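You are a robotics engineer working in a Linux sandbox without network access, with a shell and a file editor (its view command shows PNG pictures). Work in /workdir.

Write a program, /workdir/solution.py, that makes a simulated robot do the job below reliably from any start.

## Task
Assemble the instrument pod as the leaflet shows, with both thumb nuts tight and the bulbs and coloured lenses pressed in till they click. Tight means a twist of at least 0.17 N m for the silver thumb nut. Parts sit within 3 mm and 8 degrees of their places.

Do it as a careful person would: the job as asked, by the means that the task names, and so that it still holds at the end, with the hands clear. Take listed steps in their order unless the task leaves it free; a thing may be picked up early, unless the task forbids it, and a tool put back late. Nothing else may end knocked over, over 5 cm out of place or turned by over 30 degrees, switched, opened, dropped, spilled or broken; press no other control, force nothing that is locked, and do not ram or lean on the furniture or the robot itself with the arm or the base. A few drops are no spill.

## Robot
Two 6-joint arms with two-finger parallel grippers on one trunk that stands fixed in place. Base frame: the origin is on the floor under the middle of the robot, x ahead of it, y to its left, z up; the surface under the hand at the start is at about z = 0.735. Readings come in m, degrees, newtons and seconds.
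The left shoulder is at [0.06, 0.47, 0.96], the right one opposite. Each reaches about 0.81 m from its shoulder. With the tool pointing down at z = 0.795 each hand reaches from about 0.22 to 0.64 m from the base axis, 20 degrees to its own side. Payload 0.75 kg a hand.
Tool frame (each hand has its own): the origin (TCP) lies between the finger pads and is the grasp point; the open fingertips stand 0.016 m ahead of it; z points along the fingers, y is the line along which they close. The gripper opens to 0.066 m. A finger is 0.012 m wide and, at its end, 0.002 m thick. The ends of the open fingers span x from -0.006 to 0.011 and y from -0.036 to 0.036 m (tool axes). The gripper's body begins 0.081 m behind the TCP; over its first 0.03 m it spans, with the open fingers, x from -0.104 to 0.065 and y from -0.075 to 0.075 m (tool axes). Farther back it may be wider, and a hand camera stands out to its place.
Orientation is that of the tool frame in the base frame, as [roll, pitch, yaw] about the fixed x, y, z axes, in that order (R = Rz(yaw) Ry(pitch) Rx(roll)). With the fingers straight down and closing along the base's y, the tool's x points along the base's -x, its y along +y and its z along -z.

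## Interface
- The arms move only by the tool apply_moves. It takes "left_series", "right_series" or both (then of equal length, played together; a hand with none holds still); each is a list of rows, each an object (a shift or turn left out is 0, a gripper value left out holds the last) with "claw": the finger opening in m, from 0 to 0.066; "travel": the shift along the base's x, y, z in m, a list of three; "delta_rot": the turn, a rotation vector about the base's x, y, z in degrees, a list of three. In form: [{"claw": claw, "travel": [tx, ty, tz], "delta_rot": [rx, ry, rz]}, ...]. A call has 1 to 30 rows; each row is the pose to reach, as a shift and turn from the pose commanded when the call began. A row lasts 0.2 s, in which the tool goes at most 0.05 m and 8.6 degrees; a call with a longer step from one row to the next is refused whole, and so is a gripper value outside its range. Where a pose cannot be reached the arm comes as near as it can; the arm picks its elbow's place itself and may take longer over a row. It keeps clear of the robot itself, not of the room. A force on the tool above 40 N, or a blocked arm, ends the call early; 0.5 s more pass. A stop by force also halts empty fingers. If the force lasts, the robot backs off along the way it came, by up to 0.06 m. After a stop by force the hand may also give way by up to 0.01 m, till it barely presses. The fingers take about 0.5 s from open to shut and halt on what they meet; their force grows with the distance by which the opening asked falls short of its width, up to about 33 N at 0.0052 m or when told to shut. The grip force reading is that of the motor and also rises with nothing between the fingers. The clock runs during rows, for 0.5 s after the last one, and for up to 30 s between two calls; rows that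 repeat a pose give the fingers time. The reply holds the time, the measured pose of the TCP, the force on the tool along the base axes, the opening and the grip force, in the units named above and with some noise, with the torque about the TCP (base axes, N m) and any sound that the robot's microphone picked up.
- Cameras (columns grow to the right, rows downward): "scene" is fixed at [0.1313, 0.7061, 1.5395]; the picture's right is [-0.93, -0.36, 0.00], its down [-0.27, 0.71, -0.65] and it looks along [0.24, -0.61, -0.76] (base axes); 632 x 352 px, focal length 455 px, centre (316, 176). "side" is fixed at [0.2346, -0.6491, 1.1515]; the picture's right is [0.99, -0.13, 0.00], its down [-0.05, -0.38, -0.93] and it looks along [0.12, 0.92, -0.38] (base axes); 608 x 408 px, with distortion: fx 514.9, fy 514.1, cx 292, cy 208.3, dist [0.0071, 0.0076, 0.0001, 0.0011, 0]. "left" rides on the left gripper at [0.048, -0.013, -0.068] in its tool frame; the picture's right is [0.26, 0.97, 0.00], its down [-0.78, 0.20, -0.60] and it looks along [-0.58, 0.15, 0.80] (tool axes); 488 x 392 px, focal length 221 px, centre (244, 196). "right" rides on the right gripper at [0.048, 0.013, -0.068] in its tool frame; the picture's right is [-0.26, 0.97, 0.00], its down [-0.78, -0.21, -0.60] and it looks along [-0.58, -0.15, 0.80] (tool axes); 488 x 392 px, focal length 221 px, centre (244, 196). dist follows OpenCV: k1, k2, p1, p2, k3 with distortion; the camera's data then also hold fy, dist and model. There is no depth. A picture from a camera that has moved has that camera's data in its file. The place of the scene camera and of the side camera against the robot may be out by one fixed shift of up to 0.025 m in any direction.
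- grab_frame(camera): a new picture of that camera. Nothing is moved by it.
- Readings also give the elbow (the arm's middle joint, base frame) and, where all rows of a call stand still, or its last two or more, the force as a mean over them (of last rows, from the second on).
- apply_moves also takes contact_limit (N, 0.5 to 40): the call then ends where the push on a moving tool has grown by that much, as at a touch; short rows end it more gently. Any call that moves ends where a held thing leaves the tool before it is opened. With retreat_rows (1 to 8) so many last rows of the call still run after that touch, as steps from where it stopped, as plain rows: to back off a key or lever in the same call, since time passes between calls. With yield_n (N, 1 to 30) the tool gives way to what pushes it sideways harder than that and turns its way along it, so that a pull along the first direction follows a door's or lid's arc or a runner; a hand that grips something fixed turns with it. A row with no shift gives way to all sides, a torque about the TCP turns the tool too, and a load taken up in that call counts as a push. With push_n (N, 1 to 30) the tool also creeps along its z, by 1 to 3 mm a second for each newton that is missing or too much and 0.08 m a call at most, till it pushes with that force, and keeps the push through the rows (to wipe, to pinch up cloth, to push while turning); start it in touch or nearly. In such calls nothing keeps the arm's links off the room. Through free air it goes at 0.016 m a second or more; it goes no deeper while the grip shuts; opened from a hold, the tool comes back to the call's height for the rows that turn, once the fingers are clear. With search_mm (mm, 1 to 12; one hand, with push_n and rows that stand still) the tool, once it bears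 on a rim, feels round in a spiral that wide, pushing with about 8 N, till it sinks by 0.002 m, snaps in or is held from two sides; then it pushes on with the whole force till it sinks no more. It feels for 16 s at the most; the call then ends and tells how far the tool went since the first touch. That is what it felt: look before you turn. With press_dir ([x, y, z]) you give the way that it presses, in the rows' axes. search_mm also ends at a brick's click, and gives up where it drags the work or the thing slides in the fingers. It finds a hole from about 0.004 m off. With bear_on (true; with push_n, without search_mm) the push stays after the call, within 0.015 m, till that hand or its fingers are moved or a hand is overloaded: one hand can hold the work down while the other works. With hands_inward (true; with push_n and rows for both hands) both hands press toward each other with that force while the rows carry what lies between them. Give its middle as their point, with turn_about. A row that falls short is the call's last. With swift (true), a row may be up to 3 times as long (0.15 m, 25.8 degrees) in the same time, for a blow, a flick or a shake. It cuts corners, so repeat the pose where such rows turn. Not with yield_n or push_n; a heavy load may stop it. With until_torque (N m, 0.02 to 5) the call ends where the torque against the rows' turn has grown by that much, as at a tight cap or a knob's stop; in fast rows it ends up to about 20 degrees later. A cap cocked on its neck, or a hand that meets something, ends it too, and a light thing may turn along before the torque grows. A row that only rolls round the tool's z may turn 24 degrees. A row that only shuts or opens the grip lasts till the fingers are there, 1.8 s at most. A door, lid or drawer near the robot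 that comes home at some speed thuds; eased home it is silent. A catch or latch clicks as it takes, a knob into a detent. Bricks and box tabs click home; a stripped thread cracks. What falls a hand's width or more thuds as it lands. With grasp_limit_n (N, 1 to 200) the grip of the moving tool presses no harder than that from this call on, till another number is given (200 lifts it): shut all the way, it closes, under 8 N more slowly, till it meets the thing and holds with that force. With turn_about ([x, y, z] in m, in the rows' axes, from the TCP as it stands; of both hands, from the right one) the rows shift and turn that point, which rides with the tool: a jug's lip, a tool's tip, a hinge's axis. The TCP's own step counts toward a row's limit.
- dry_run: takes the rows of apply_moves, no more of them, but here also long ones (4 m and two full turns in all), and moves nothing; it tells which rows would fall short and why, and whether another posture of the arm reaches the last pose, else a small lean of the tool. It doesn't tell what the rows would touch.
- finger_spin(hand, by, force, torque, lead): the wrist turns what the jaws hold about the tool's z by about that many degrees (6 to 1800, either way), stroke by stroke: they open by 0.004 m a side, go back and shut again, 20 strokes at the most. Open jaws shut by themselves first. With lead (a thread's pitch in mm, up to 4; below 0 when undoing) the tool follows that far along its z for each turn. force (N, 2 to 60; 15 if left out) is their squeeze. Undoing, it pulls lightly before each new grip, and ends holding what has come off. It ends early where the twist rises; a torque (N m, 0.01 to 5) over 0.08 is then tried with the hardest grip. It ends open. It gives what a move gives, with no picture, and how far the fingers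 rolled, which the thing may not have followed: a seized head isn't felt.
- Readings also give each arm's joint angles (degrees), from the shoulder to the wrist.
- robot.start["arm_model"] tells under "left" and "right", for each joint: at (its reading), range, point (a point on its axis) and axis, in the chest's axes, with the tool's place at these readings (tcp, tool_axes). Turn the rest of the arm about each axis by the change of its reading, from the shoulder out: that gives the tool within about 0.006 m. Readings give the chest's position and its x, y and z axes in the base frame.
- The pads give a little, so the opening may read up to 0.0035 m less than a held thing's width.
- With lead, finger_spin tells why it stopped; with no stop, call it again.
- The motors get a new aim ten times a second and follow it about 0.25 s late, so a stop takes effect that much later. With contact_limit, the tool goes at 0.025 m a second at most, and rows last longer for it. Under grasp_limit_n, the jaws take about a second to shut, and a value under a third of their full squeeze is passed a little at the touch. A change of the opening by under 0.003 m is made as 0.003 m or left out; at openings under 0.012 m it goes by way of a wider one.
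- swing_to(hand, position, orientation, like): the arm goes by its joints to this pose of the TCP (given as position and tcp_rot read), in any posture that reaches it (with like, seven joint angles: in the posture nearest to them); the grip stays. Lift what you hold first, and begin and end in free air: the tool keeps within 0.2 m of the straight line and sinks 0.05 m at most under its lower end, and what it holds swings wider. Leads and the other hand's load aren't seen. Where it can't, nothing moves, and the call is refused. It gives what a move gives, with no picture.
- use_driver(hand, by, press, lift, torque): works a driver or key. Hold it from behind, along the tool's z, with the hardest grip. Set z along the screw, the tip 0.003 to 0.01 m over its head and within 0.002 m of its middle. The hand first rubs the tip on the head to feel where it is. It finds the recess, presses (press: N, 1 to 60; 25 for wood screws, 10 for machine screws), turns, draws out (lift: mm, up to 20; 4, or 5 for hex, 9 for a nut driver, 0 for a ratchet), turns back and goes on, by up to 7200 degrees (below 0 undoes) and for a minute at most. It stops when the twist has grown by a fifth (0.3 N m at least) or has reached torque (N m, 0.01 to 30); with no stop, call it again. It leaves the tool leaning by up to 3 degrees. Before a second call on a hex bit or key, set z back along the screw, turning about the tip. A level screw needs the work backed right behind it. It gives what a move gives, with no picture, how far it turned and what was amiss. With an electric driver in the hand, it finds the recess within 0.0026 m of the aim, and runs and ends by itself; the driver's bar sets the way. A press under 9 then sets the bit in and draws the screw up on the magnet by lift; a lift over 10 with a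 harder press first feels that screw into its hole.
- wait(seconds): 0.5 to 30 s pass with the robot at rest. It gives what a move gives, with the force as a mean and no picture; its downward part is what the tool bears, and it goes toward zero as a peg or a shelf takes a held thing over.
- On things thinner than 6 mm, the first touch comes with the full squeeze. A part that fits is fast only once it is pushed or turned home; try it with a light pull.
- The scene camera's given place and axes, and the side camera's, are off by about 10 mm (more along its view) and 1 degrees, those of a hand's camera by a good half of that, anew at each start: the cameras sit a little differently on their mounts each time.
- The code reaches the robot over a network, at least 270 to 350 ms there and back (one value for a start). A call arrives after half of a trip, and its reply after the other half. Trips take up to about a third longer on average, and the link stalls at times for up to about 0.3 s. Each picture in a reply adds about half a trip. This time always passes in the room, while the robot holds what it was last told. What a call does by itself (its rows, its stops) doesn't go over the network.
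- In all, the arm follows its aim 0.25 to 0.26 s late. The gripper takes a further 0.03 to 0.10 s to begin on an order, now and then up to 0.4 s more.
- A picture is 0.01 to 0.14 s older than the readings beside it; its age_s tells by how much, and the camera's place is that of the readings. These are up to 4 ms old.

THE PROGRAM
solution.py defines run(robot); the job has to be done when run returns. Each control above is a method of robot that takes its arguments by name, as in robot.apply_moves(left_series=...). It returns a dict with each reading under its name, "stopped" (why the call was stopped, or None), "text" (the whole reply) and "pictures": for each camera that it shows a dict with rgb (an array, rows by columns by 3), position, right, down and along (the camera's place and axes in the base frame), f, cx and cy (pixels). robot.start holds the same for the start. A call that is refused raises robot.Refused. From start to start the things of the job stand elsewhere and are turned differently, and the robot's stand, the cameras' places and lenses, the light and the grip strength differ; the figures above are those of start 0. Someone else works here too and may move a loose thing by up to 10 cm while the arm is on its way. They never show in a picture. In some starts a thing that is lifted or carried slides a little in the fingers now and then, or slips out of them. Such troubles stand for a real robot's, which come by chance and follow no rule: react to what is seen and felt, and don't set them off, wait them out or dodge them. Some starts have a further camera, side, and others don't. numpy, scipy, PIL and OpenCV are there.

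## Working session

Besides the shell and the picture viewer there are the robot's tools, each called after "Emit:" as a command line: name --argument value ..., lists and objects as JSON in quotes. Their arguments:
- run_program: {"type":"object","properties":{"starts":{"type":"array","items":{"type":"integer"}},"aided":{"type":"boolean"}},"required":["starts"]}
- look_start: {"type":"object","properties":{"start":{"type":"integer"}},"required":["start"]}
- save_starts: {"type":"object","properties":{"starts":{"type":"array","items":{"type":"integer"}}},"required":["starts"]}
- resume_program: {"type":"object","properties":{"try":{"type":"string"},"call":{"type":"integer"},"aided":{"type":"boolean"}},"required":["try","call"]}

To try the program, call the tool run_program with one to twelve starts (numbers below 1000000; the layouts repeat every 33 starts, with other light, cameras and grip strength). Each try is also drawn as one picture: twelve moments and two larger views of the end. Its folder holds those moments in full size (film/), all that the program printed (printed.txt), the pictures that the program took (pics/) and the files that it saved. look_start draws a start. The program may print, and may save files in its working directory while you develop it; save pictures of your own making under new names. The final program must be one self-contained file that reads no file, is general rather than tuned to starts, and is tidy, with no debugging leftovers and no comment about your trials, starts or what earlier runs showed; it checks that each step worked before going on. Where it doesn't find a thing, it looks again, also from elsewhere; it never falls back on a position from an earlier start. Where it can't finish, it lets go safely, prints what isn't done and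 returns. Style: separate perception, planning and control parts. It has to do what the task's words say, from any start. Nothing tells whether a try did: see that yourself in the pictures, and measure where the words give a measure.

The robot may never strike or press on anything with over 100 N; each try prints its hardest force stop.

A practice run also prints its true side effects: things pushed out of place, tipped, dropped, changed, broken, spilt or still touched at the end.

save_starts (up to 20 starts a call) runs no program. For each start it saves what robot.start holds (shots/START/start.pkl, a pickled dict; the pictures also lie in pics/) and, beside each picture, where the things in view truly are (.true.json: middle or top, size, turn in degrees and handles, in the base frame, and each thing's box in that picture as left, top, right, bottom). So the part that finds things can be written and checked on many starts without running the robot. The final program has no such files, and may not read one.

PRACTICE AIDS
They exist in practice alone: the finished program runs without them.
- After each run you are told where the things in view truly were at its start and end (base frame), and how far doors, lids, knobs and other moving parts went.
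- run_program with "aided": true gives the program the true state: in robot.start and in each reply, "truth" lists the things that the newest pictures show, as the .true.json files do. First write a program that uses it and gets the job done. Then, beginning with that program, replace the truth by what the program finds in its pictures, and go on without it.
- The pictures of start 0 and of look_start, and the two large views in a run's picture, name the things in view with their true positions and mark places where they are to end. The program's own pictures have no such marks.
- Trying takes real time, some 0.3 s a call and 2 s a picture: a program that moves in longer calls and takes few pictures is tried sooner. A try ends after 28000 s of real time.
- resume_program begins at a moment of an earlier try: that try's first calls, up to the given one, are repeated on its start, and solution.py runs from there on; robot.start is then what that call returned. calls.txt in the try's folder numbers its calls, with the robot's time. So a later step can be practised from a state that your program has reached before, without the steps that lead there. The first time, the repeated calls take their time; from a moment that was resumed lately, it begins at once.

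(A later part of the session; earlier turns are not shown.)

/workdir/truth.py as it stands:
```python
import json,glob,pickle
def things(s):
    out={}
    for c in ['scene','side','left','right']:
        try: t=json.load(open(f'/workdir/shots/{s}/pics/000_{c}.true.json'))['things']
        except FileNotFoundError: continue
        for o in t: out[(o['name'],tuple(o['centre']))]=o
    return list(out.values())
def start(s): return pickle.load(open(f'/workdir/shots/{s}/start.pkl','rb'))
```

```bash
cd /workdir; python3 -c "
from truth import *
def sh(n): return n.replace('warning ','').replace('small panel ','').replace('silver thumb ','').replace('pod ','').replace(' lens','').replace('black ','').replace('teal ','').replace('parts ','').replace(' gauge','').replace('ometer','')
for s in range(34):
    d=start(s)
    print('==',s,'side' in d['pictures'], ' | '.join('%s %s y%d t%d'%(sh(o['name']),','.join(str(int(round(x*1000))) for x in o['centre']),o.get('yaw',999),o.get('tilt',999)) for o in things(s)))
"
```

```text
== 0 True back 393,125,770 y-91 t0 | speed 461,448,757 y-1 t13 | fuel 459,367,762 y37 t0 | fascia 510,122,759 y-91 t0 | bulb 281,174,751 y-34 t90 | bulb 306,325,751 y-104 t90 | bulb 290,72,751 y-144 t90 | nut 505,-40,751 y147 t0 | nut 525,-140,751 y96 t0 | green 287,-117,751 y159 t90 | blue 427,-79,751 y65 t90 | red 567,-11,741 y-28 t90 | board 413,124,745 y-91 t0
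== 1 True back 365,-30,770 y-90 t0 | speed 310,314,752 y131 t0 | fuel 498,202,762 y6 t0 | fascia 482,-30,759 y-90 t0 | bulb 224,59,741 y-92 t90 | bulb 209,168,741 y-2 t90 | bulb 292,49,751 y-21 t90 | nut 544,-199,741 y-9 t0 | nut 523,-270,751 y-78 t0 | green 277,-183,751 y-171 t90 | blue 357,-341,741 y102 t90 | red 481,-215,751 y66 t90 | board 385,-30,745 y-90 t0 | leaflet 720,-96,868 y-85 t0 | yellow patch lead 514,-515,737 y999 t999 | yellow plug 609,-479,741 y-90 t90
== 2 True back 465,-30,770 y-90 t0 | speed 609,159,762 y66 t0 | fuel 510,263,762 y115 t0 | fascia 582,-30,759 y-90 t0 | bulb 359,40,751 y146 t90 | bulb 348,184,751 y27 t90 | bulb 398,-72,751 y83 t90 | nut 600,-208,751 y-113 t0 | nut 550,-297,751 y-54 t0 | green 390,-227,751 y-167 t90 | blue 354,-159,751 y-91 t90 | red 642,-219,741 y-104 t90 | board 485,-30,745 y-90 t0
== 3 True back 415,-80,770 y-90 t0 | speed 374,283,752 y-87 t0 | fuel 413,122,762 y-125 t0 | fascia 551,-133,759 y-77 t0 | bulb 318,246,741 y148 t90 | bulb 309,-110,751 y133 t90 | bulb 331,60,751 y107 t90 | nut 366,-255,751 y-98 t0 | nut 569,-406,741 y178 t0 | green 320,-160,751 y94 t90 | blue 368,-307,751 y93 t90 | red 412,-229,751 y38 t90 | board 435,-80,745 y-90 t0
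== 4 True back 415,20,770 y-90 t0 | speed 506,218,762 y-89 t0 | fuel 606,202,752 y0 t0 | fascia 532,20,759 y-90 t0 | bulb 247,160,741 y33 t90 | bulb 352,173,751 y-92 t90 | bulb 323,296,751 y55 t90 | nut 529,-166,751 y-11 t0 | nut 517,-237,751 y-32 t0 | green 312,-145,751 y179 t90 | blue 356,-308,741 y-123 t90 | red 365,-163,751 y-117 t90 | board 435,20,745 y-90 t0
== 5 True back 475,182,770 y-88 t0 | speed 478,418,762 y173 t0 | fuel 586,348,762 y16 t0 | fascia 592,186,759 y-88 t0 | bulb 360,272,751 y-98 t90 | bulb 357,394,751 y164 t90 | bulb 373,95,751 y129 t90 | nut 543,40,751 y146 t0 | nut 590,-102,751 y-164 t0 | green 394,32,751 y98 t90 | blue 319,4,741 y178 t90 | red 503,-8,751 y-142 t90 | board 495,182,745 y-88 t0
== 6 True back 357,-16,770 y-88 t0 | speed 351,278,762 y24 t0 | fuel 511,220,762 y-172 t0 | fascia 474,-13,759 y-88 t0 | bulb 254,52,751 y-118 t90 | bulb 260,2,751 y-128 t90 | bulb 236,230,751 y-134 t90 | nut 418,-192,751 y-88 t0 | nut 526,-281,751 y59 t0 | green 388,-357,741 y75 t90 | blue 243,-278,751 y-141 t90 | red 399,-154,751 y166 t90 | board 377,-16,745 y-88 t0 | yellow patch lead 514,-515,737 y999 t999 | yellow plug 609,-479,741 y-90 t90 | leaflet 703,-19,868 y-84 t0
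== 7 True back 368,108,770 y-89 t0 | speed 413,359,762 y-113 t0 | fuel 429,431,752 y85 t0 | fascia 485,109,759 y-89 t0 | bulb 259,395,751 y-162 t90 | bulb 299,156,751 y-141 t90 | bulb 258,73,751 y-105 t90 | nut 422,-42,751 y-135 t0 | nut 548,-86,748 y87 t90 | green 395,-143,751 y-89 t90 | blue 323,-203,741 y6 t90 | red 563,79,741 y-14 t90 | board 388,108,745 y-89 t0 | yellow patch lead 514,-365,737 y999 t999 | yellow plug 609,-329,741 y-90 t90 | leaflet 718,156,868 y-84 t0
== 8 True back 365,120,770 y-90 t0 | speed 449,434,759 y17 t17 | fuel 350,384,762 y5 t0 | fascia 482,120,759 y-90 t0 | bulb 288,277,751 y42 t90 | bulb 293,211,751 y74 t90 | bulb 273,392,751 y-42 t90 | nut 559,139,741 y-15 t0 | nut 506,-121,751 y104 t0 | green 302,-86,751 y21 t90 | blue 224,66,744 y33 t173 | red 372,-33,751 y13 t90 | board 385,120,745 y-90 t0 | leaflet 719,177,868 y-89 t0
== 9 True back 415,-80,770 y-90 t0 | speed 433,191,762 y13 t0 | fuel 535,104,762 y76 t0 | fascia 532,-80,759 y-90 t0 | bulb 293,-18,751 y-121 t90 | bulb 321,50,751 y-56 t90 | bulb 336,229,741 y-153 t90 | nut 432,-260,751 y-110 t0 | nut 547,-294,751 y102 t0 | green 296,-276,751 y-141 t90 | blue 484,-353,751 y-16 t90 | red 495,-254,751 y83 t90 | board 435,-80,745 y-90 t0 | leaflet 755,-30,868 y-108 t0
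== 10 True back 415,94,770 y-89 t0 | speed 501,390,762 y75 t0 | fuel 519,256,762 y23 t0 | fascia 532,96,759 y-89 t0 | bulb 334,190,751 y83 t90 | bulb 309,105,751 y98 t90 | bulb 264,143,741 y4 t90 | nut 590,-66,746 y-14 t52 | nut 541,-149,751 y19 t0 | green 328,-163,751 y-132 t90 | blue 335,-24,751 y-132 t90 | red 434,-49,751 y-121 t90 | board 435,94,745 y-89 t0 | yellow patch lead 564,-365,737 y999 t999
== 11 True back 413,145,770 y-91 t0 | speed 434,457,759 y-176 t17 | fuel 401,360,762 y-103 t0 | fascia 530,142,759 y-91 t0 | bulb 355,457,741 y146 t90 | bulb 281,334,741 y-177 t90 | bulb 332,220,751 y-112 t90 | nut 437,-20,751 y114 t0 | nut 567,-105,751 y-124 t0 | green 322,-7,751 y133 t90 | blue 412,-89,751 y-124 t90 | red 372,-11,751 y-180 t90 | board 433,145,745 y-91 t0 | yellow patch lead 564,-315,737 y999 t999
== 12 True back 363,17,770 y-88 t0 | speed 308,368,752 y174 t0 | fuel 513,228,762 y-3 t0 | fascia 480,21,759 y-88 t0 | bulb 251,306,751 y59 t90 | bulb 277,146,751 y42 t90 | bulb 243,68,751 y-107 t90 | nut 397,-158,751 y119 t0 | nut 502,-187,751 y-23 t0 | green 417,-263,751 y-67 t90 | blue 313,-138,751 y-75 t90 | red 485,-118,751 y-103 t90 | board 383,18,745 y-88 t0 | yellow patch lead 514,-465,737 y999 t999 | yellow plug 609,-429,741 y-90 t90 | yellow plug 609,-501,741 y-90 t90
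== 13 True back 415,20,770 y-90 t0 | speed 461,241,762 y-2 t0 | fuel 601,260,752 y-78 t0 | fascia 519,33,759 y89 t0 | bulb 294,157,751 y11 t90 | bulb 313,346,741 y104 t90 | bulb 281,38,741 y-179 t90 | nut 596,-22,741 y76 t0 | nut 533,-307,741 y-52 t0 | green 317,-28,751 y155 t90 | blue 293,-114,751 y-166 t90 | red 610,-84,741 y-66 t90 | board 435,20,745 y-90 t0
== 14 True back 482,-53,770 y-89 t0 | speed 432,307,752 y4 t0 | fuel 593,103,762 y-26 t0 | fascia 599,-51,759 y-89 t0 | bulb 404,4,751 y-166 t90 | bulb 377,121,751 y44 t90 | bulb 330,102,741 y88 t90 | nut 516,-193,751 y-149 t0 | nut 614,-339,751 y-115 t0 | green 333,-26,741 y170 t90 | blue 359,-102,751 y-172 t90 | red 444,-192,751 y-136 t90 | board 502,-52,745 y-89 t0
== 15 True back 423,-63,770 y-87 t0 | speed 589,132,759 y179 t17 | fuel 469,211,762 y5 t0 | fascia 540,-55,759 y-87 t0 | bulb 307,213,751 y-76 t90 | bulb 348,55,751 y61 t90 | bulb 278,4,741 y-172 t90 | nut 478,-198,751 y-173 t0 | nut 532,-406,741 y-57 t0 | green 308,-47,751 y82 t90 | blue 475,-281,751 y18 t90 | red 561,-221,751 y-107 t90 | board 443,-61,745 y-87 t0
== 16 True back 420,15,770 y-92 t0 | speed 460,296,762 y-9 t0 | fuel 574,235,762 y-128 t0 | fascia 537,11,759 y-92 t0 | bulb 336,367,741 y100 t90 | bulb 311,295,751 y53 t90 | bulb 309,192,751 y81 t90 | nut 377,-132,751 y-138 t0 | nut 567,-232,751 y-31 t0 | green 462,-297,741 y-122 t90 | blue 384,-282,751 y-93 t90 | red 440,-153,751 y70 t90 | board 440,14,745 y-92 t0
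== 17 True back 414,128,770 y-91 t0 | speed 455,444,758 y172 t14 | fuel 553,338,762 y-125 t0 | fascia 563,60,759 y92 t0 | bulb 319,274,751 y-89 t90 | bulb 319,417,751 y-104 t90 | bulb 331,30,751 y-116 t90 | nut 462,-49,751 y11 t0 | nut 500,-187,747 y-178 t90 | green 349,-157,751 y106 t90 | blue 331,89,751 y68 t90 | red 481,-12,751 y134 t90 | board 434,127,745 y-91 t0 | leaflet 751,220,868 y-90 t0 | yellow patch lead 564,-365,737 y999 t999
== 18 True back 365,70,770 y-90 t0 | speed 385,383,759 y159 t16 | fuel 468,347,762 y155 t0 | fascia 482,70,759 y-90 t0 | bulb 288,137,751 y-167 t90 | bulb 265,223,751 y154 t90 | bulb 221,61,741 y179 t90 | nut 418,-73,751 y43 t0 | nut 445,-209,751 y176 t0 | green 377,-186,751 y-137 t90 | blue 260,-253,741 y56 t90 | red 548,-36,741 y-119 t90 | board 385,70,745 y-90 t0 | leaflet 708,96,868 y-81 t0
== 19 True back 410,-34,770 y-87 t0 | speed 442,133,762 y-3 t0 | fuel 470,235,762 y122 t0 | fascia 527,-28,759 y-87 t0 | bulb 307,164,751 y-5 t90 | bulb 331,0,751 y-173 t90 | bulb 319,117,751 y-14 t90 | nut 547,-208,751 y-145 t0 | nut 515,-294,751 y-55 t0 | green 446,-319,751 y-113 t90 | blue 300,-243,751 y165 t90 | red 480,-164,751 y106 t90 | board 430,-33,745 y-87 t0 | leaflet 751,-49,868 y-102 t0
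== 20 True back 435,33,770 y-90 t0 | speed 438,305,762 y25 t0 | fuel 437,198,762 y-176 t0 | fascia 552,32,759 y-90 t0 | bulb 359,131,751 y-102 t90 | bulb 355,189,751 y-136 t90 | bulb 327,38,751 y84 t90 | nut 585,-113,751 y-160 t0 | nut 606,-226,747 y-106 t63 | green 485,-304,741 y-176 t90 | blue 470,-196,751 y-96 t90 | red 542,-143,751 y45 t90 | board 455,33,745 y-90 t0
== 21 True back 403,-86,770 y-91 t0 | speed 538,142,762 y139 t0 | fuel 426,237,752 y-18 t0 | fascia 530,-40,759 y86 t0 | bulb 314,8,751 y-78 t90 | bulb 317,-38,751 y-162 t90 | bulb 310,148,751 y177 t90 | nut 536,-253,751 y39 t0 | nut 513,-374,751 y-90 t0 | green 362,-377,751 y70 t90 | blue 325,-146,751 y-160 t90 | red 600,-248,741 y43 t90 | board 423,-86,745 y-91 t0
== 22 True back 415,20,770 y-90 t0 | speed 402,337,759 y129 t15 | fuel 445,217,762 y-96 t0 | fascia 532,20,759 y-90 t0 | bulb 298,336,741 y-170 t90 | bulb 326,277,751 y-18 t90 | bulb 314,120,751 y179 t90 | nut 507,-123,751 y-51 t0 | nut 578,-182,751 y111 t0 | green 421,-300,741 y-78 t90 | blue 327,-201,751 y175 t90 | red 417,-150,751 y19 t90 | board 435,20,745 y-90 t0 | yellow patch lead 564,-465,737 y999 t999
== 23 True back 409,26,770 y-93 t0 | speed 374,360,752 y-51 t0 | fuel 394,254,762 y-101 t0 | fascia 526,20,759 y-93 t0 | bulb 248,27,741 y0 t90 | bulb 342,156,751 y-54 t90 | bulb 317,-31,751 y33 t90 | nut 528,-130,751 y-67 t0 | nut 507,-287,747 y94 t55 | green 294,-176,751 y-155 t90 | blue 400,-183,751 y-5 t90 | red 442,-131,751 y32 t90 | board 429,25,745 y-93 t0
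== 24 True back 308,86,770 y-87 t0 | speed 397,269,762 y-175 t0 | fuel 474,365,757 y176 t22 | fascia 425,92,759 y-87 t0 | bulb 203,135,751 y25 t90 | bulb 209,174,751 y28 t90 | bulb 227,396,741 y-124 t90 | nut 476,-113,751 y-40 t0 | nut 461,-193,751 y104 t0 | green 271,-255,741 y-119 t90 | blue 233,-112,751 y16 t90 | red 433,-60,751 y147 t90 | board 328,87,745 y-87 t0 | orange work shirt 539,595,781 y999 t999 | leaflet 639,16,868 y-94 t0
== 25 True back 372,164,770 y-89 t0 | speed 331,486,757 y-58 t13 | fuel 431,359,762 y100 t0 | fascia 489,166,759 y-89 t0 | bulb 288,284,751 y160 t90 | bulb 244,375,751 y137 t90 | bulb 302,224,751 y100 t90 | nut 479,21,751 y-21 t0 | nut 512,-145,747 y-179 t90 | green 218,65,741 y-108 t90 | blue 297,-171,741 y-12 t90 | red 534,3,751 y-44 t90 | board 392,164,745 y-89 t0 | leaflet 729,173,868 y-81 t0 | orange work shirt 589,695,781 y999 t999
== 26 True back 407,41,770 y-91 t0 | speed 448,352,759 y-130 t17 | fuel 440,187,762 y98 t0 | fascia 524,39,759 y-91 t0 | bulb 310,272,751 y-164 t90 | bulb 335,120,751 y94 t90 | bulb 331,79,751 y92 t90 | nut 608,-6,741 y-24 t0 | nut 495,-236,751 y133 t0 | green 426,-201,751 y65 t90 | blue 283,-87,751 y-111 t90 | red 411,-134,751 y-166 t90 | board 427,41,745 y-91 t0
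== 27 True back 363,-21,770 y-86 t0 | speed 475,251,762 y-123 t0 | fuel 474,145,762 y14 t0 | fascia 480,-14,759 y-86 t0 | bulb 248,194,751 y115 t90 | bulb 230,122,751 y144 t90 | bulb 252,154,751 y27 t90 | nut 488,-160,751 y-74 t0 | nut 466,-312,751 y0 t0 | green 274,62,751 y41 t90 | blue 290,-8,751 y57 t90 | red 381,-159,751 y59 t90 | board 383,-20,745 y-86 t0
== 28 True back 317,-32,770 y-89 t0 | speed 310,152,762 y-117 t0 | fuel 477,200,762 y-129 t0 | fascia 434,-30,759 y-89 t0 | bulb 205,257,751 y-128 t90 | bulb 206,-32,751 y37 t90 | bulb 227,78,751 y-157 t90 | nut 350,-217,751 y-175 t0 | nut 496,-316,746 y133 t51 | green 236,47,751 y44 t90 | blue 260,-294,751 y-22 t90 | red 388,-203,751 y18 t90 | board 337,-32,745 y-89 t0 | leaflet 655,45,868 y-99 t0 | yellow patch lead 464,-515,737 y999 t999 | yellow plug 559,-479,741 y-90 t90
== 29 True back 365,70,770 y-90 t0 | speed 484,365,762 y-71 t0 | fuel 526,226,762 y-71 t0 | fascia 482,70,759 y-90 t0 | bulb 257,241,751 y-172 t90 | bulb 272,95,751 y174 t90 | bulb 234,14,741 y-4 t90 | nut 549,-69,741 y-11 t0 | nut 456,-194,751 y160 t0 | green 312,-123,751 y-74 t90 | blue 300,-184,751 y-91 t90 | red 566,-35,741 y-150 t90 | board 385,70,745 y-90 t0 | leaflet 698,149,868 y-89 t0
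== 30 True back 418,60,770 y-90 t0 | speed 367,425,752 y71 t0 | fuel 518,329,762 y-23 t0 | fascia 554,109,759 y-90 t0 | bulb 320,179,751 y170 t90 | bulb 304,149,751 y-169 t90 | bulb 296,355,751 y166 t90 | nut 420,-108,751 y142 t0 | nut 497,-217,751 y-27 t0 | green 314,-288,741 y64 t90 | blue 270,75,744 y158 t173 | red 613,-39,741 y-120 t90 | board 438,60,745 y-90 t0
== 31 True back 415,20,770 y-90 t0 | speed 486,279,762 y-90 t0 | fuel 377,339,757 y-55 t19 | fascia 540,-56,759 y95 t0 | bulb 335,162,751 y133 t90 | bulb 286,335,741 y5 t90 | bulb 292,160,751 y-134 t90 | nut 436,-118,751 y-179 t0 | nut 524,-278,751 y-81 t0 | green 456,-288,741 y25 t90 | blue 353,-96,751 y-178 t90 | red 494,110,751 y-66 t90 | board 435,20,745 y-90 t0 | yellow patch lead 564,-465,737 y999 t999 | yellow plug 659,-429,741 y-90 t90 | yellow plug 659,-501,741 y-90 t90
== 32 True back 415,20,770 y-90 t0 | speed 485,300,762 y-146 t0 | fuel 594,247,758 y153 t23 | fascia 558,9,759 y104 t0 | bulb 319,342,741 y142 t90 | bulb 292,284,751 y-19 t90 | bulb 311,197,751 y177 t90 | nut 477,-139,751 y17 t0 | nut 641,-235,741 y-6 t0 | green 334,-154,751 y74 t90 | blue 298,-224,751 y-149 t90 | red 419,-136,751 y-146 t90 | board 435,20,745 y-90 t0 | yellow patch lead 564,-465,737 y999 t999 | yellow plug 659,-429,741 y-90 t90 | leaflet 783,17,868 y-85 t0
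== 33 True back 393,125,770 y-91 t0 | speed 461,448,757 y-1 t13 | fuel 459,367,762 y37 t0 | fascia 510,122,759 y-91 t0 | bulb 281,174,751 y-34 t90 | bulb 306,325,751 y-104 t90 | bulb 290,72,751 y-144 t90 | nut 505,-40,751 y147 t0 | nut 525,-140,751 y96 t0 | green 287,-117,751 y159 t90 | blue 427,-79,751 y65 t90 | red 567,-11,741 y-28 t90 | board 413,124,745 y-91 t0 | leaflet 776,159,868 y-86 t0 | yellow patch lead 564,-365,737 y999 t999
```

```bash
cd /workdir; python3 -c "
from PIL import Image
for k in range(3):
    W=Image.new('RGB',(632*3,352*4))
    for i in range(12):
        W.paste(Image.open(f'shots/{k*12+i}/pics/000_scene.png'),((i%3)*632,(i//3)*352))
    W.save(f'v/m{k}.png')
"
```

```text
(no output)
```

View /workdir/v/m0.png

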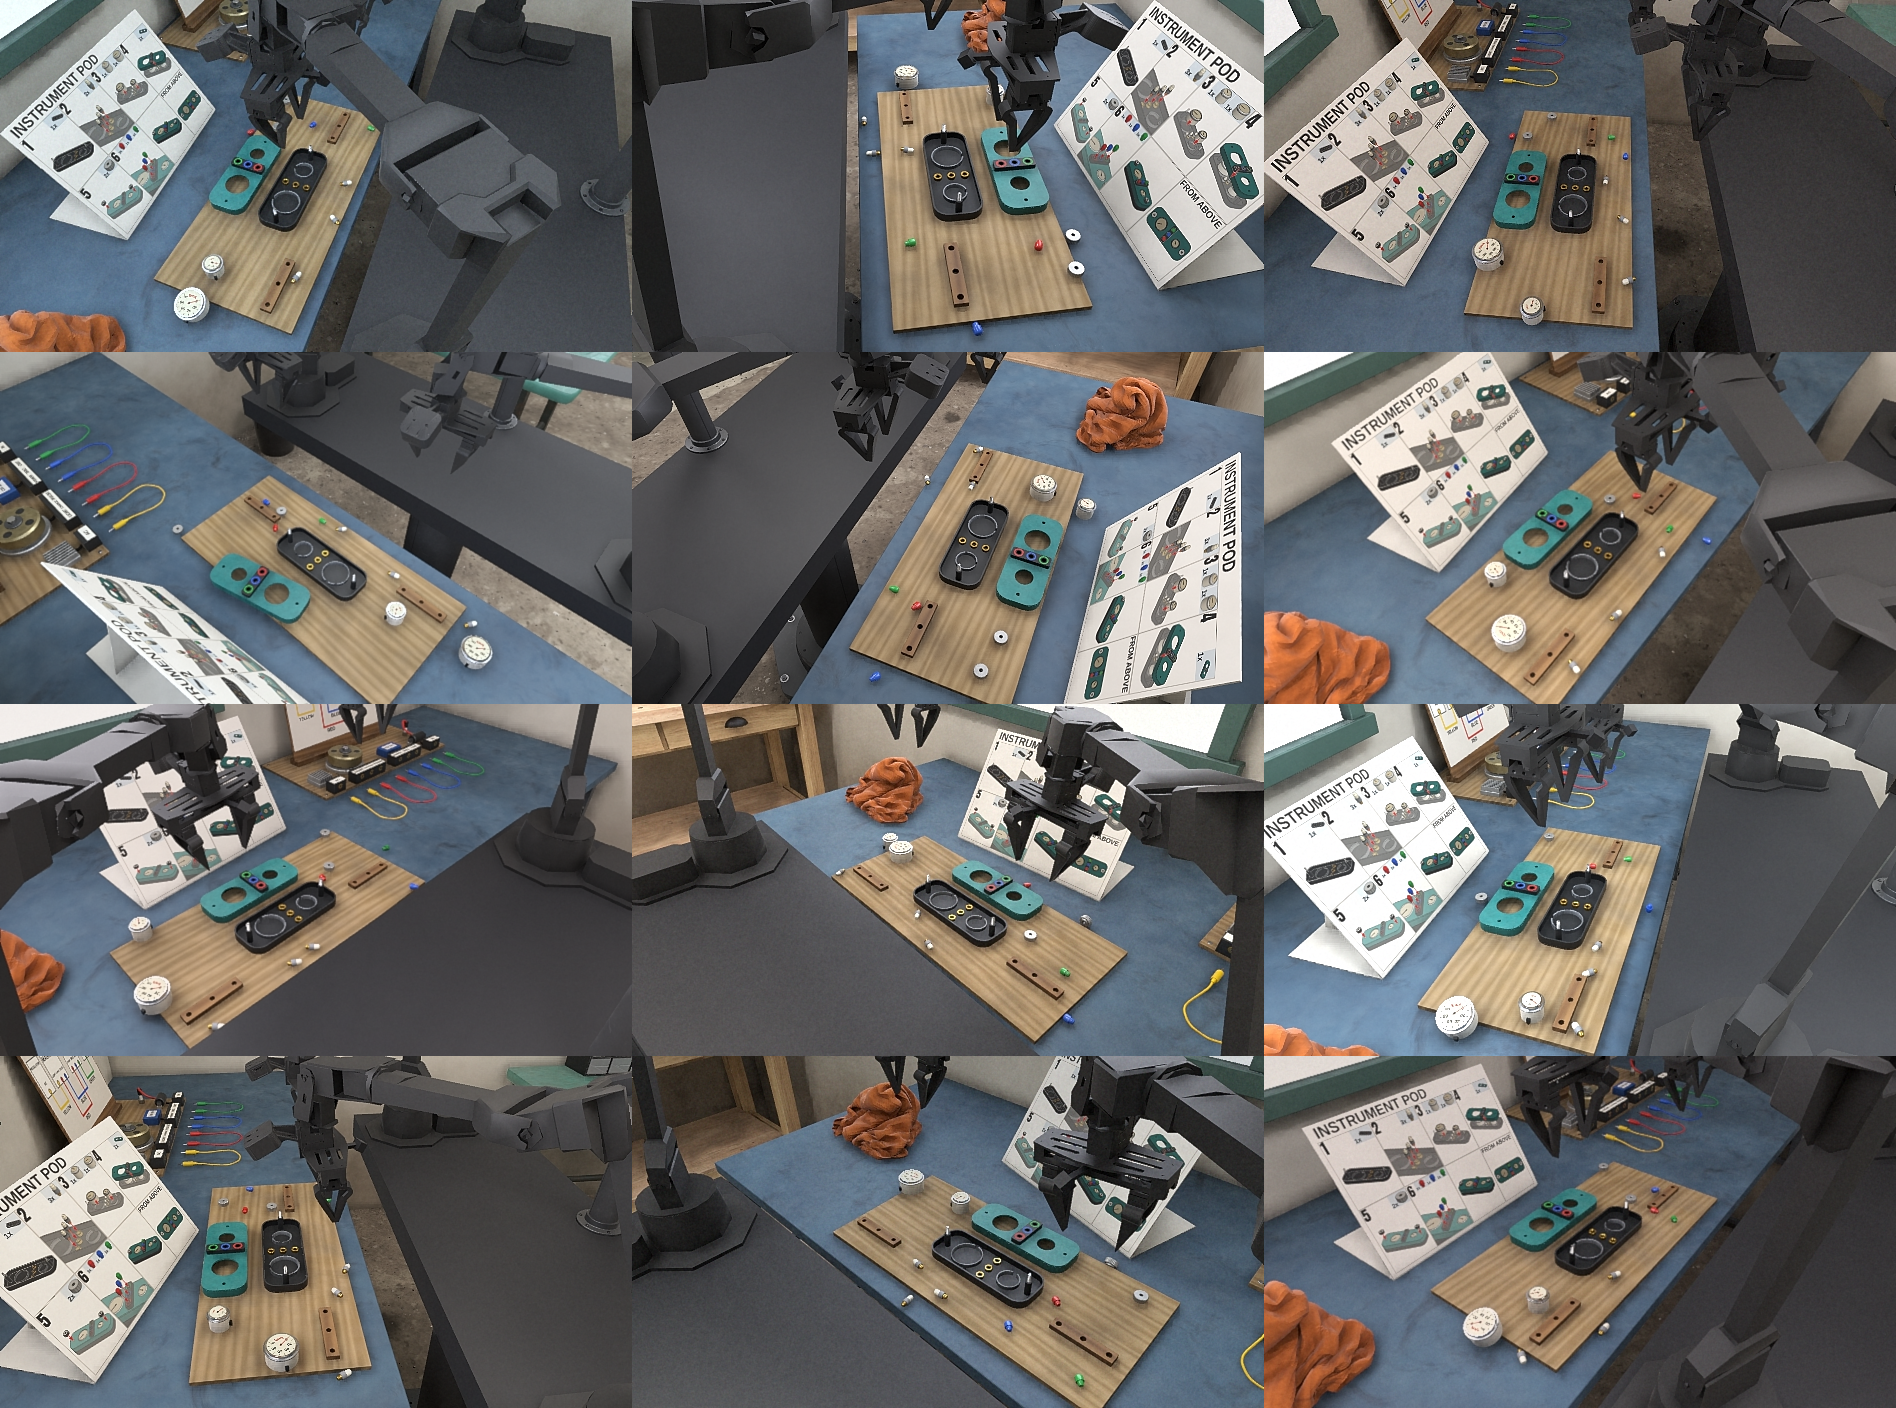

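View /workdir/v/m1.png

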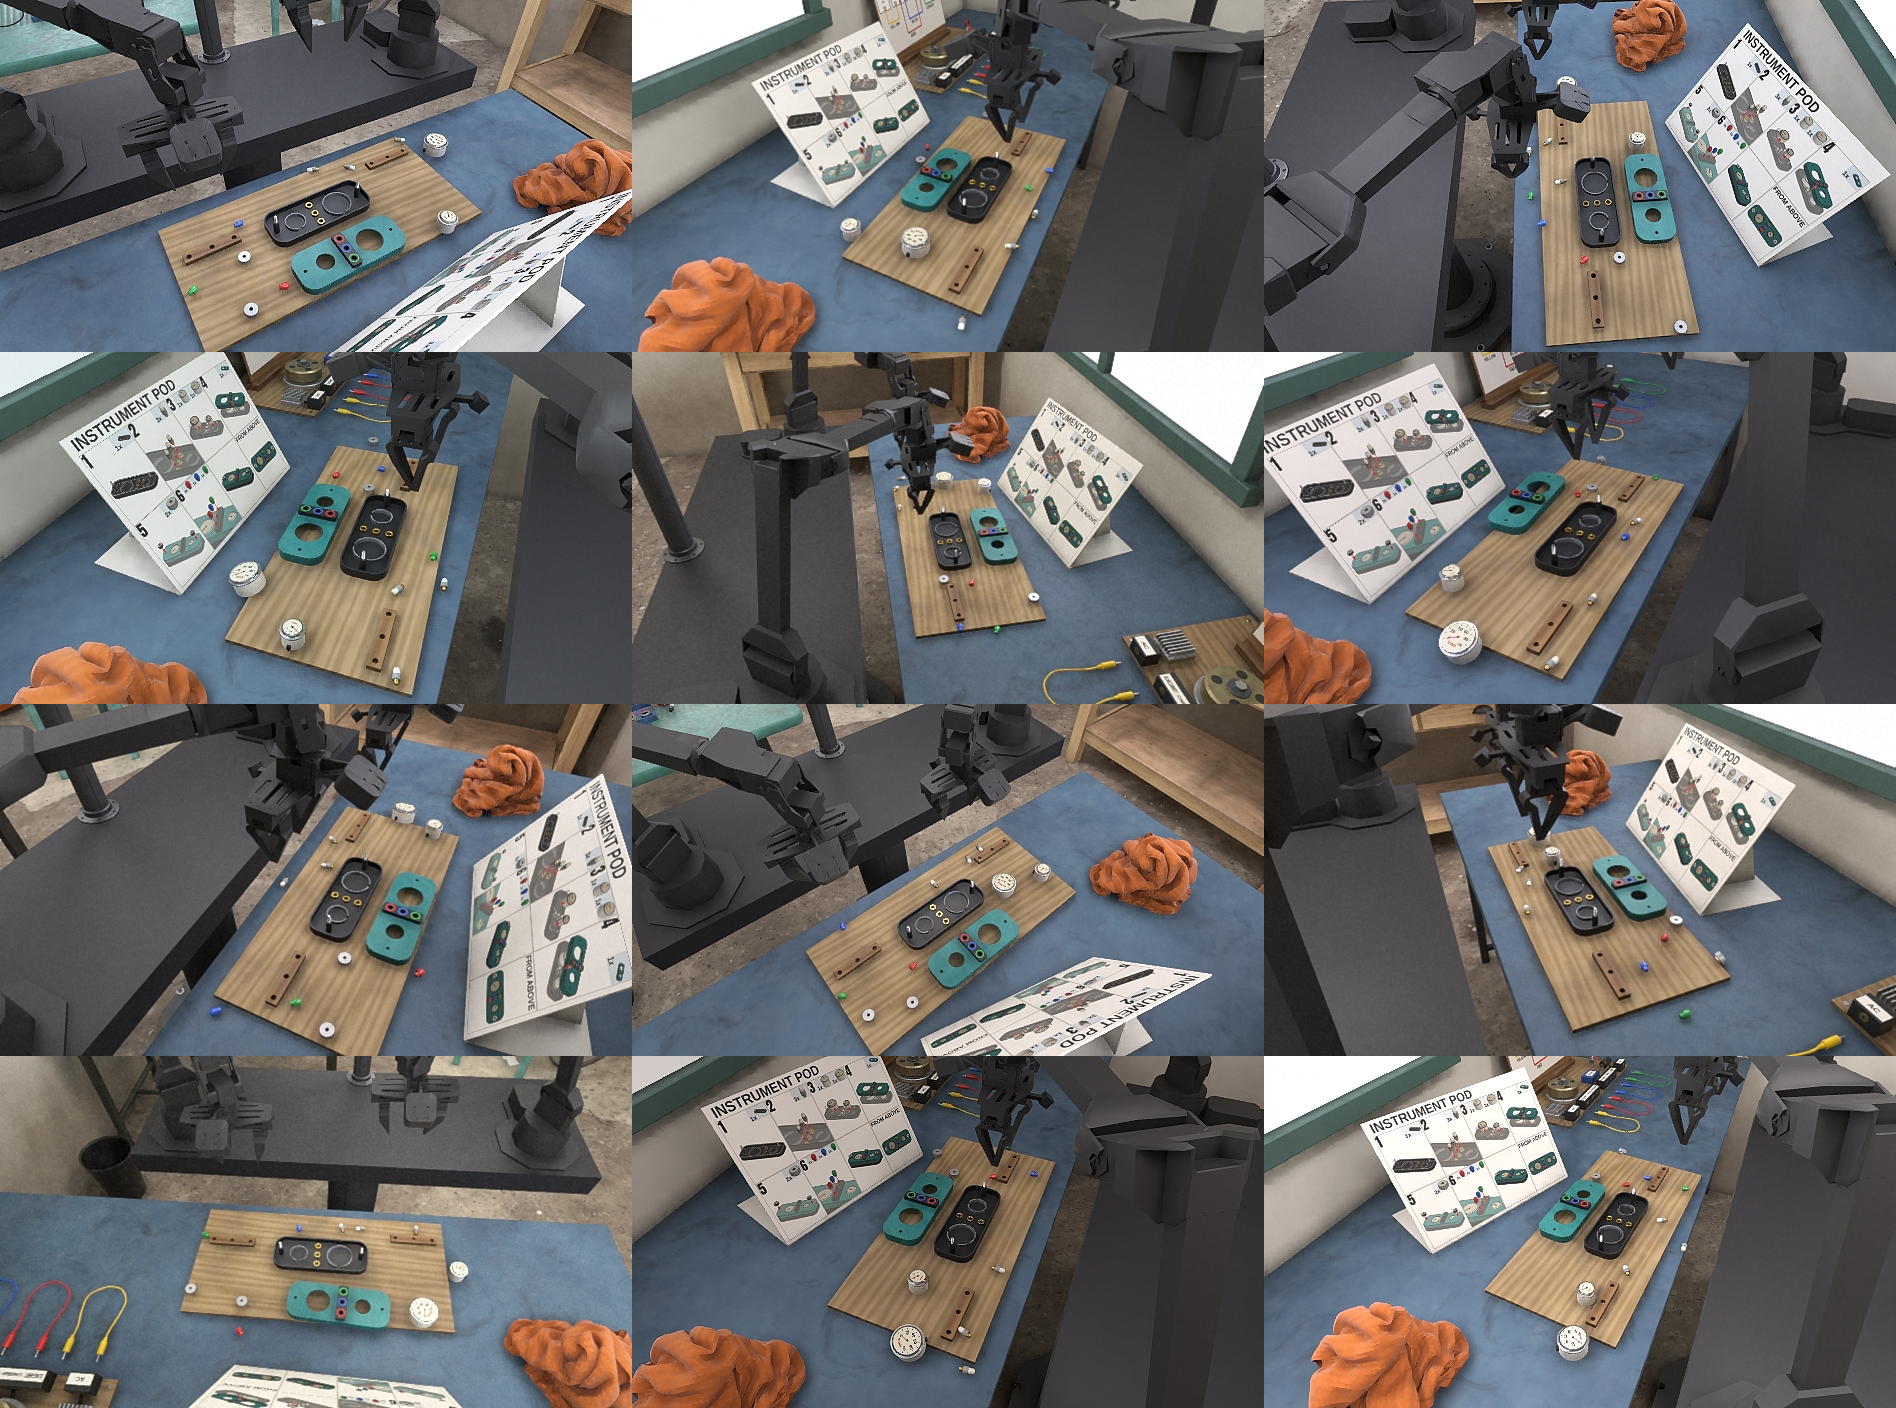

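View /workdir/v/m2.png

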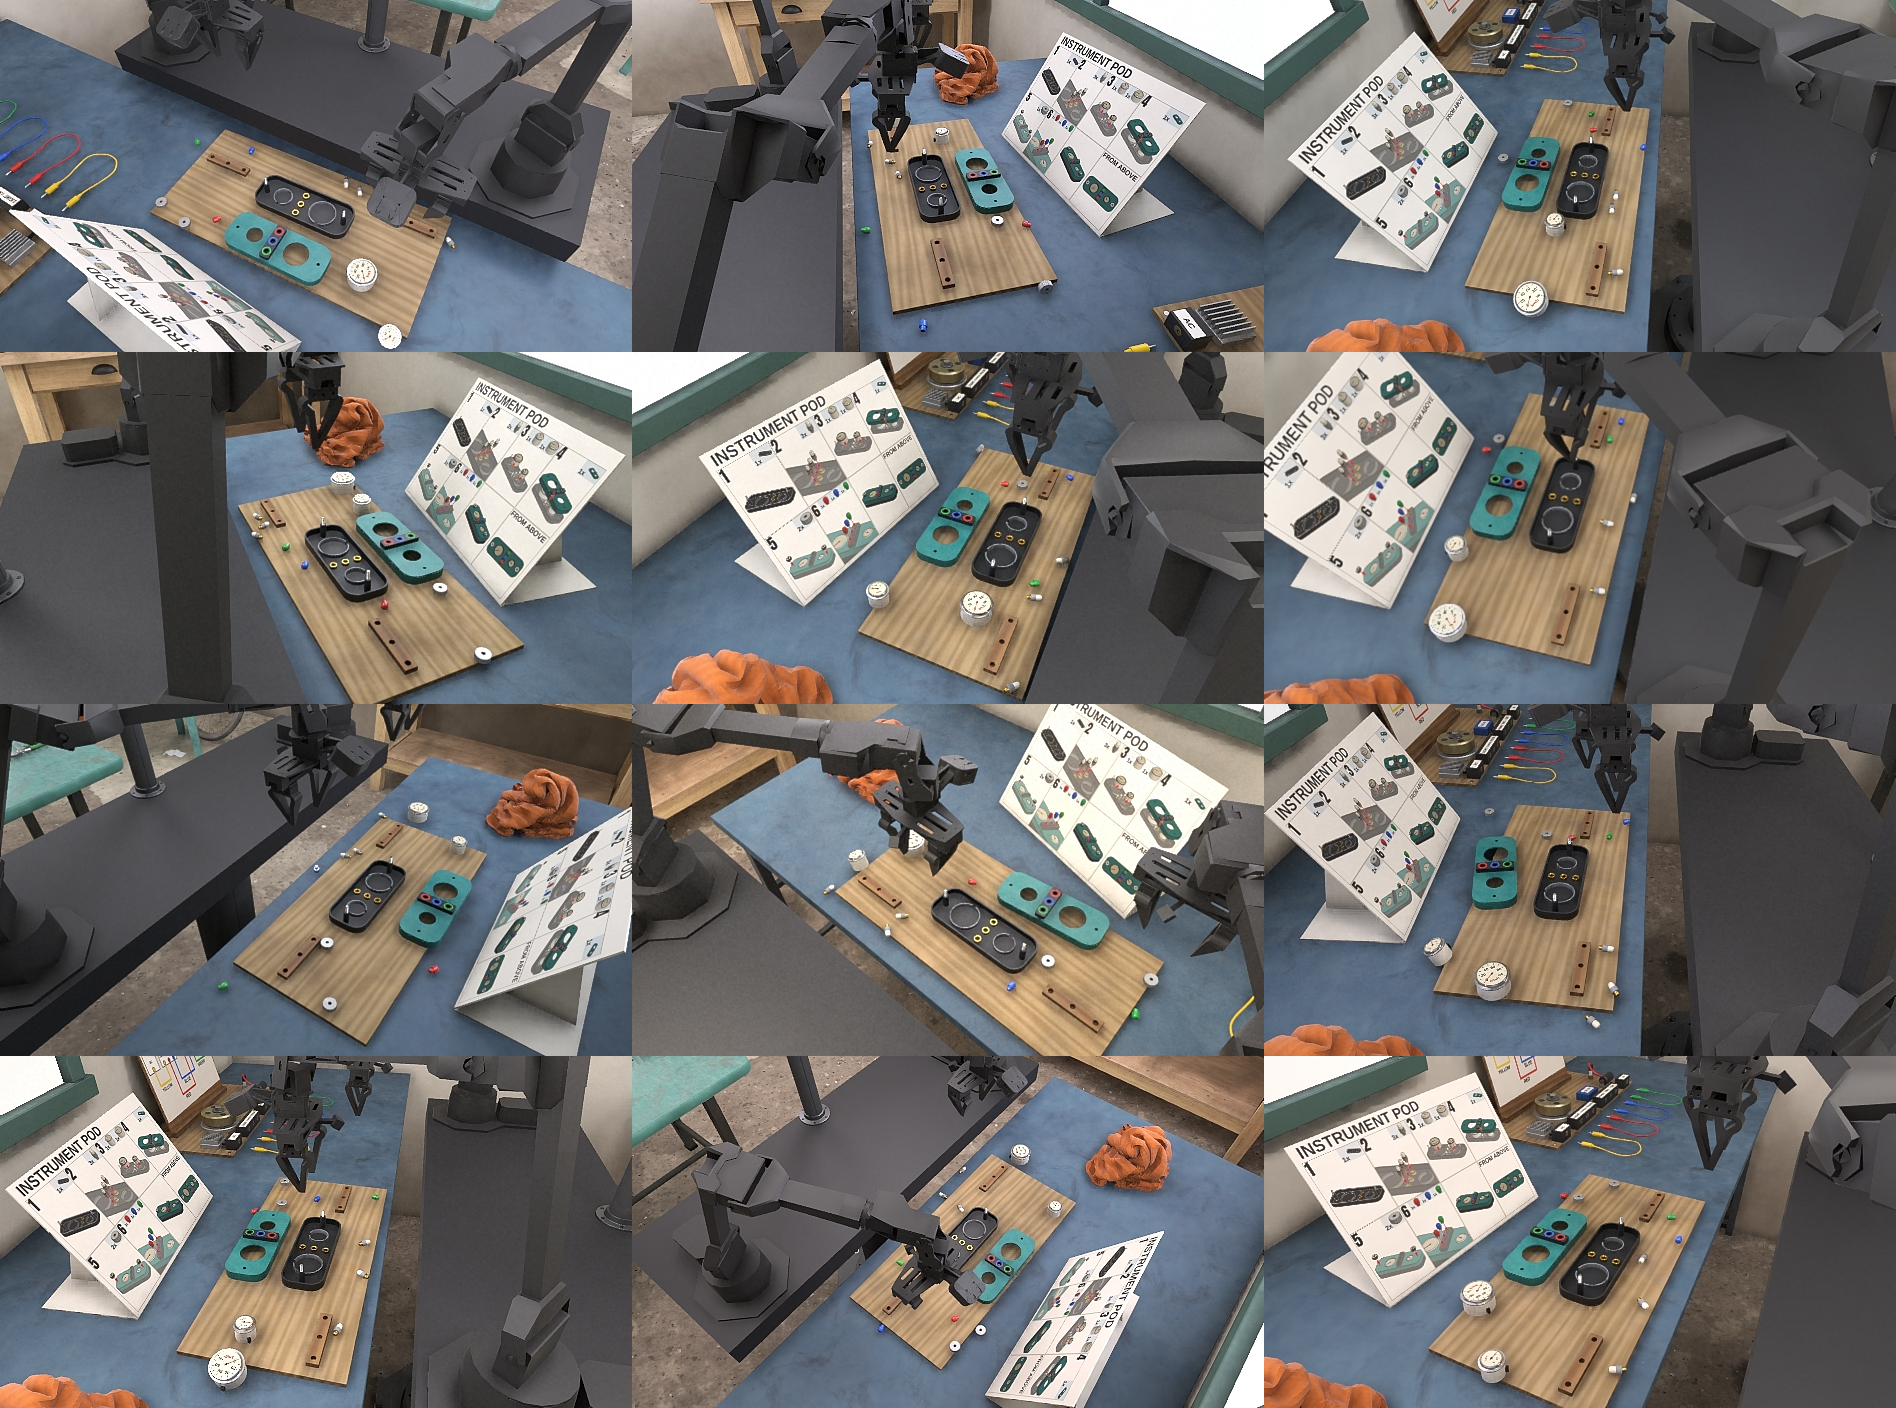

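```bash
cd /workdir
cat > solution.py <<'E'
import numpy as np, time, os, pickle
from scipy.spatial.transform import Rotation as Rot

def pose(r, h):
    return np.array(r[h+'_position']), Rot.from_euler('xyz', r[h+'_tcp_rot'], degrees=True)

def run(robot):
    print(os.getcwd(), [a for a in dir(robot) if not a.startswith('_')])
    s = robot.start
    print(list(s.keys()))
    print(s.get('truth'))
    cmd = {h: pose(s, h) for h in ('left', 'right')}
    log = []
    def go(h, p, R, claw=None, hold=2):
        p0, R0 = cmd[h]
        d = np.array(p) - p0
        rv = (R * R0.inv()).as_rotvec(degrees=True)
        n = int(max(2, np.ceil(np.linalg.norm(d) / 0.03), np.ceil(np.linalg.norm(rv) / 7)))
        rows = [dict(travel=list(d * min(1, (i + 1) / n)), delta_rot=list(rv * min(1, (i + 1) / n))) for i in range(n + hold)]
        if claw is not None:
            for r in rows: r['claw'] = claw
        t = time.time()
        r = robot.apply_moves(**{h + '_series': rows})
        cmd[h] = (np.array(p), R)
        pm, Rm = pose(r, h)
        print('go', h, np.round(p, 3), 'err', np.round((pm - p) * 1000, 1), np.round((Rm * R.inv()).as_rotvec(degrees=True), 1), r['stopped'], list(r['pictures']), 'real %.2f' % (time.time() - t), 't', r['t'])
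        log.append(r)
        return r
    def shot(c):
        t = time.time()
        r = robot.grab_frame(camera=c)
        print('shot', c, list(r['pictures']), 'real %.2f' % (time.time() - t))
        log.append(r)
        return r
    D = Rot.from_euler('xyz', [180, 0, 180], degrees=True)
    r = go('left', [0.40, 0.125, 0.90], D)
    print(r['text']); print(list(r.keys()))
    r = shot('left'); print(r['text']); print(list(r.keys()))
    r = robot.wait(seconds=0.5); print(r['text']); print(list(r.keys()))
    r = robot.dry_run(left_series=[dict(travel=[0.5, 0, 0])]); print(r)
    go('left', [0.40, 0.125, 0.83], D); shot('left')
    go('left', [0.49, 0.125, 0.83], D); shot('left')
    go('left', [0.50, 0.125, 0.81], D); shot('left')
    go('left', [0.44, 0.40, 0.84], D); shot('left')
    go('left', [0.30, 0.325, 0.79], D); shot('left')
    go('left', [0.30, 0.325, 0.85], D, claw=0.012); shot('left')
    go('left', [0.30, 0.325, 0.85], D, claw=0.0, hold=4); shot('left')
    go('right', [0.42, -0.08, 0.79], D); shot('right')
    go('right', [0.50, -0.04, 0.80], D); shot('right')
    go('right', [0.42, 0.0, 0.90], D);
    go('right', [0.60, 0.16, 0.93], Rot.from_euler('y', -25, degrees=True) * D); shot('right')
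    go('right', [0.42, 0.0, 0.95], D);
    pickle.dump(log, open('log.pkl', 'wb'))
E
```

```text
(no output)
```

Emit:
run_program --starts '[0]' --aided true

```text
start 0: the program ran to its end; ended at 35 s after 26 calls; force stops 0; side effects: none; picture: runs/003_start0/film.png
truly, at the start (base frame, m): black pod back middle [0.393, 0.125, 0.77], turned -91.0 degrees; speedometer middle [0.461, 0.448, 0.757], turned -1.0 degrees; fuel gauge middle [0.459, 0.367, 0.762], turned 37.0 degrees; teal pod fascia middle [0.51, 0.122, 0.759], turned -91.0 degrees; small panel bulb middle [0.281, 0.174, 0.751], turned -34.0 degrees; small panel bulb middle [0.306, 0.325, 0.751], turned -104.0 degrees; small panel bulb middle [0.29, 0.072, 0.751], turned -144.0 degrees; silver thumb nut middle [0.505, -0.04, 0.751], turned 147.0 degrees; silver thumb nut middle [0.525, -0.14, 0.751], turned 96.0 degrees; green warning lens middle [0.287, -0.117, 0.751], turned 159.0 degrees; blue warning lens middle [0.427, -0.079, 0.751], turned 65.0 degrees; red warning lens middle [0.567, -0.011, 0.741], turned -28.0 degrees; pod parts board middle [0.413, 0.124, 0.745], turned -91.0 degrees
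truly, at the end (base frame, m): black pod back middle [0.393, 0.125, 0.77], turned -91.0 degrees; speedometer middle [0.461, 0.448, 0.757], turned -1.0 degrees; fuel gauge middle [0.459, 0.367, 0.762], turned 37.0 degrees; teal pod fascia middle [0.51, 0.122, 0.759], turned -91.0 degrees; small panel bulb middle [0.281, 0.174, 0.751], turned -34.0 degrees; small panel bulb middle [0.306, 0.325, 0.751], turned -104.0 degrees; small panel bulb middle [0.29, 0.072, 0.751], turned -144.0 degrees; silver thumb nut middle [0.505, -0.04, 0.751], turned 147.0 degrees; silver thumb nut middle [0.525, -0.14, 0.751], turned 96.0 degrees; green warning lens middle [0.287, -0.117, 0.751], turned 159.0 degrees; blue warning lens middle [0.427, -0.079, 0.751], turned 65.0 degrees; red warning lens middle [0.567, -0.011, 0.741], turned -28.0 degrees; pod parts board middle [0.413, 0.124, 0.745], turned -91.0 degrees; yellow patch lead middle [0.564, -0.365, 0.737]
 'yaw': -144.0, 'tilt': 90, 'foot_top_z': [0.745, 0.757]}, {'name': 'silver thumb nut', 'centre': [0.505, -0.04, 0.751], 'size': [0.025, 0.025, 0.013], 'yaw': 147.0, 'tilt': 0, 'foot_top_z': [0.745, 0.758]}, {'name': 'silver thumb nut', 'centre': [0.525, -0.14, 0.751], 'size': [0.025, 0.025, 0.013], 'yaw': 96.0, 'tilt': 0, 'foot_top_z': [0.745, 0.758]}, {'name': 'green warning lens', 'centre': [0.287, -0.117, 0.751], 'size': [0.013, 0.013, 0.018], 'yaw': 159.0, 'tilt': 90, 'foot_top_z': [0.745, 0.758]}, {'name': 'blue warning lens', 'centre': [0.427, -0.079, 0.751], 'size': [0.013, 0.013, 0.018], 'yaw': 65.0, 'tilt': 90, 'foot_top_z': [0.745, 0.758]}, {'name': 'red warning lens', 'centre': [0.567, -0.011, 0.741], 'size': [0.013, 0.013, 0.018], 'yaw': -28.0, 'tilt': 90, 'foot_top_z': [0.733, 0.75]}, {'name': 'pod parts board',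 'centre': [0.413, 0.124, 0.745], 'size': [0.6, 0.29, 0.02], 'yaw': -91.0, 'tilt': 0, 'foot_top_z': [0.735, 0.755]}, {'name': 'pod leaflet', 'centre': [0.776, 0.159, 0.868], 'size': [0.42, 0.193, 0.265], 'yaw': -86.0, 'tilt': 0, 'foot_top_z': [0.735, 1.0]}], 'pictures': {}}
go left [0.4   0.125 0.83 ] err [0.7 1.4 1.2] [-0.4 -0.6  0.1] None [] real 1.35 t 6.6
shot left ['left'] real 0.57
go left [0.49  0.125 0.83 ] err [-4.   3.6 -4.6] [0.3 0.2 0.1] None [] real 1.29 t 8.8
shot left ['left'] real 0.50
go left [0.5   0.125 0.81 ] err [-6.6  2.7 -4.8] [ 0.5  0.4 -0.1] None [] real 1.11 t 10.9
shot left ['left'] real 0.52
go left [0.44 0.4  0.84] err [-3.3 -1.9 -4.3] [-0.2  0.8  0. ] None [] real 2.10 t 14.6
shot left ['left'] real 0.64
go left [0.3   0.325 0.79 ] err [-2.7  2.6  0. ] [-0.   0.2  0. ] None [] real 1.51 t 17.5
shot left ['left'] real 0.48
go left [0.3   0.325 0.85 ] err [-6.1  3.2 -0.3] [ 0.1  0.9 -0. ] None [] real 1.34 t 19.6
shot left ['left'] real 0.56
go left [0.3   0.325 0.85 ] err [-4.7  2.3  0.4] [0.1 0.4 0.1] None [] real 1.70 t 22.2
shot left ['left'] real 0.49
go right [ 0.42 -0.08  0.79] err [-6.4 -3.5  0.6] [ 0.1 -0.  -0.1] None [] real 2.72 t 25.7
shot right ['right'] real 0.80
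go right [ 0.5  -0.04  0.8 ] err [-12.1  -6.3  -2.7] [ 0.1  0.1 -0.2] None [] real 1.42 t 27.8
shot right ['right'] real 0.60
go right [0.42 0.   0.9 ] err [ -9.6  -8.1 -19.7] [-1.1  0.9  0.3] None [] real 1.65 t 30.5
go right [0.6  0.16 0.93] err [-179.2 -160.4  -32.7] [-0.  23.8  0.1] None [] real 0.62 t 31.5
shot right ['right'] real 0.55
go right [0.42 0.   0.95] err [-178.8 -155.7  -29.6] [-0.1 23.5 -0.5] None [] real 2.43 t 35.1
```

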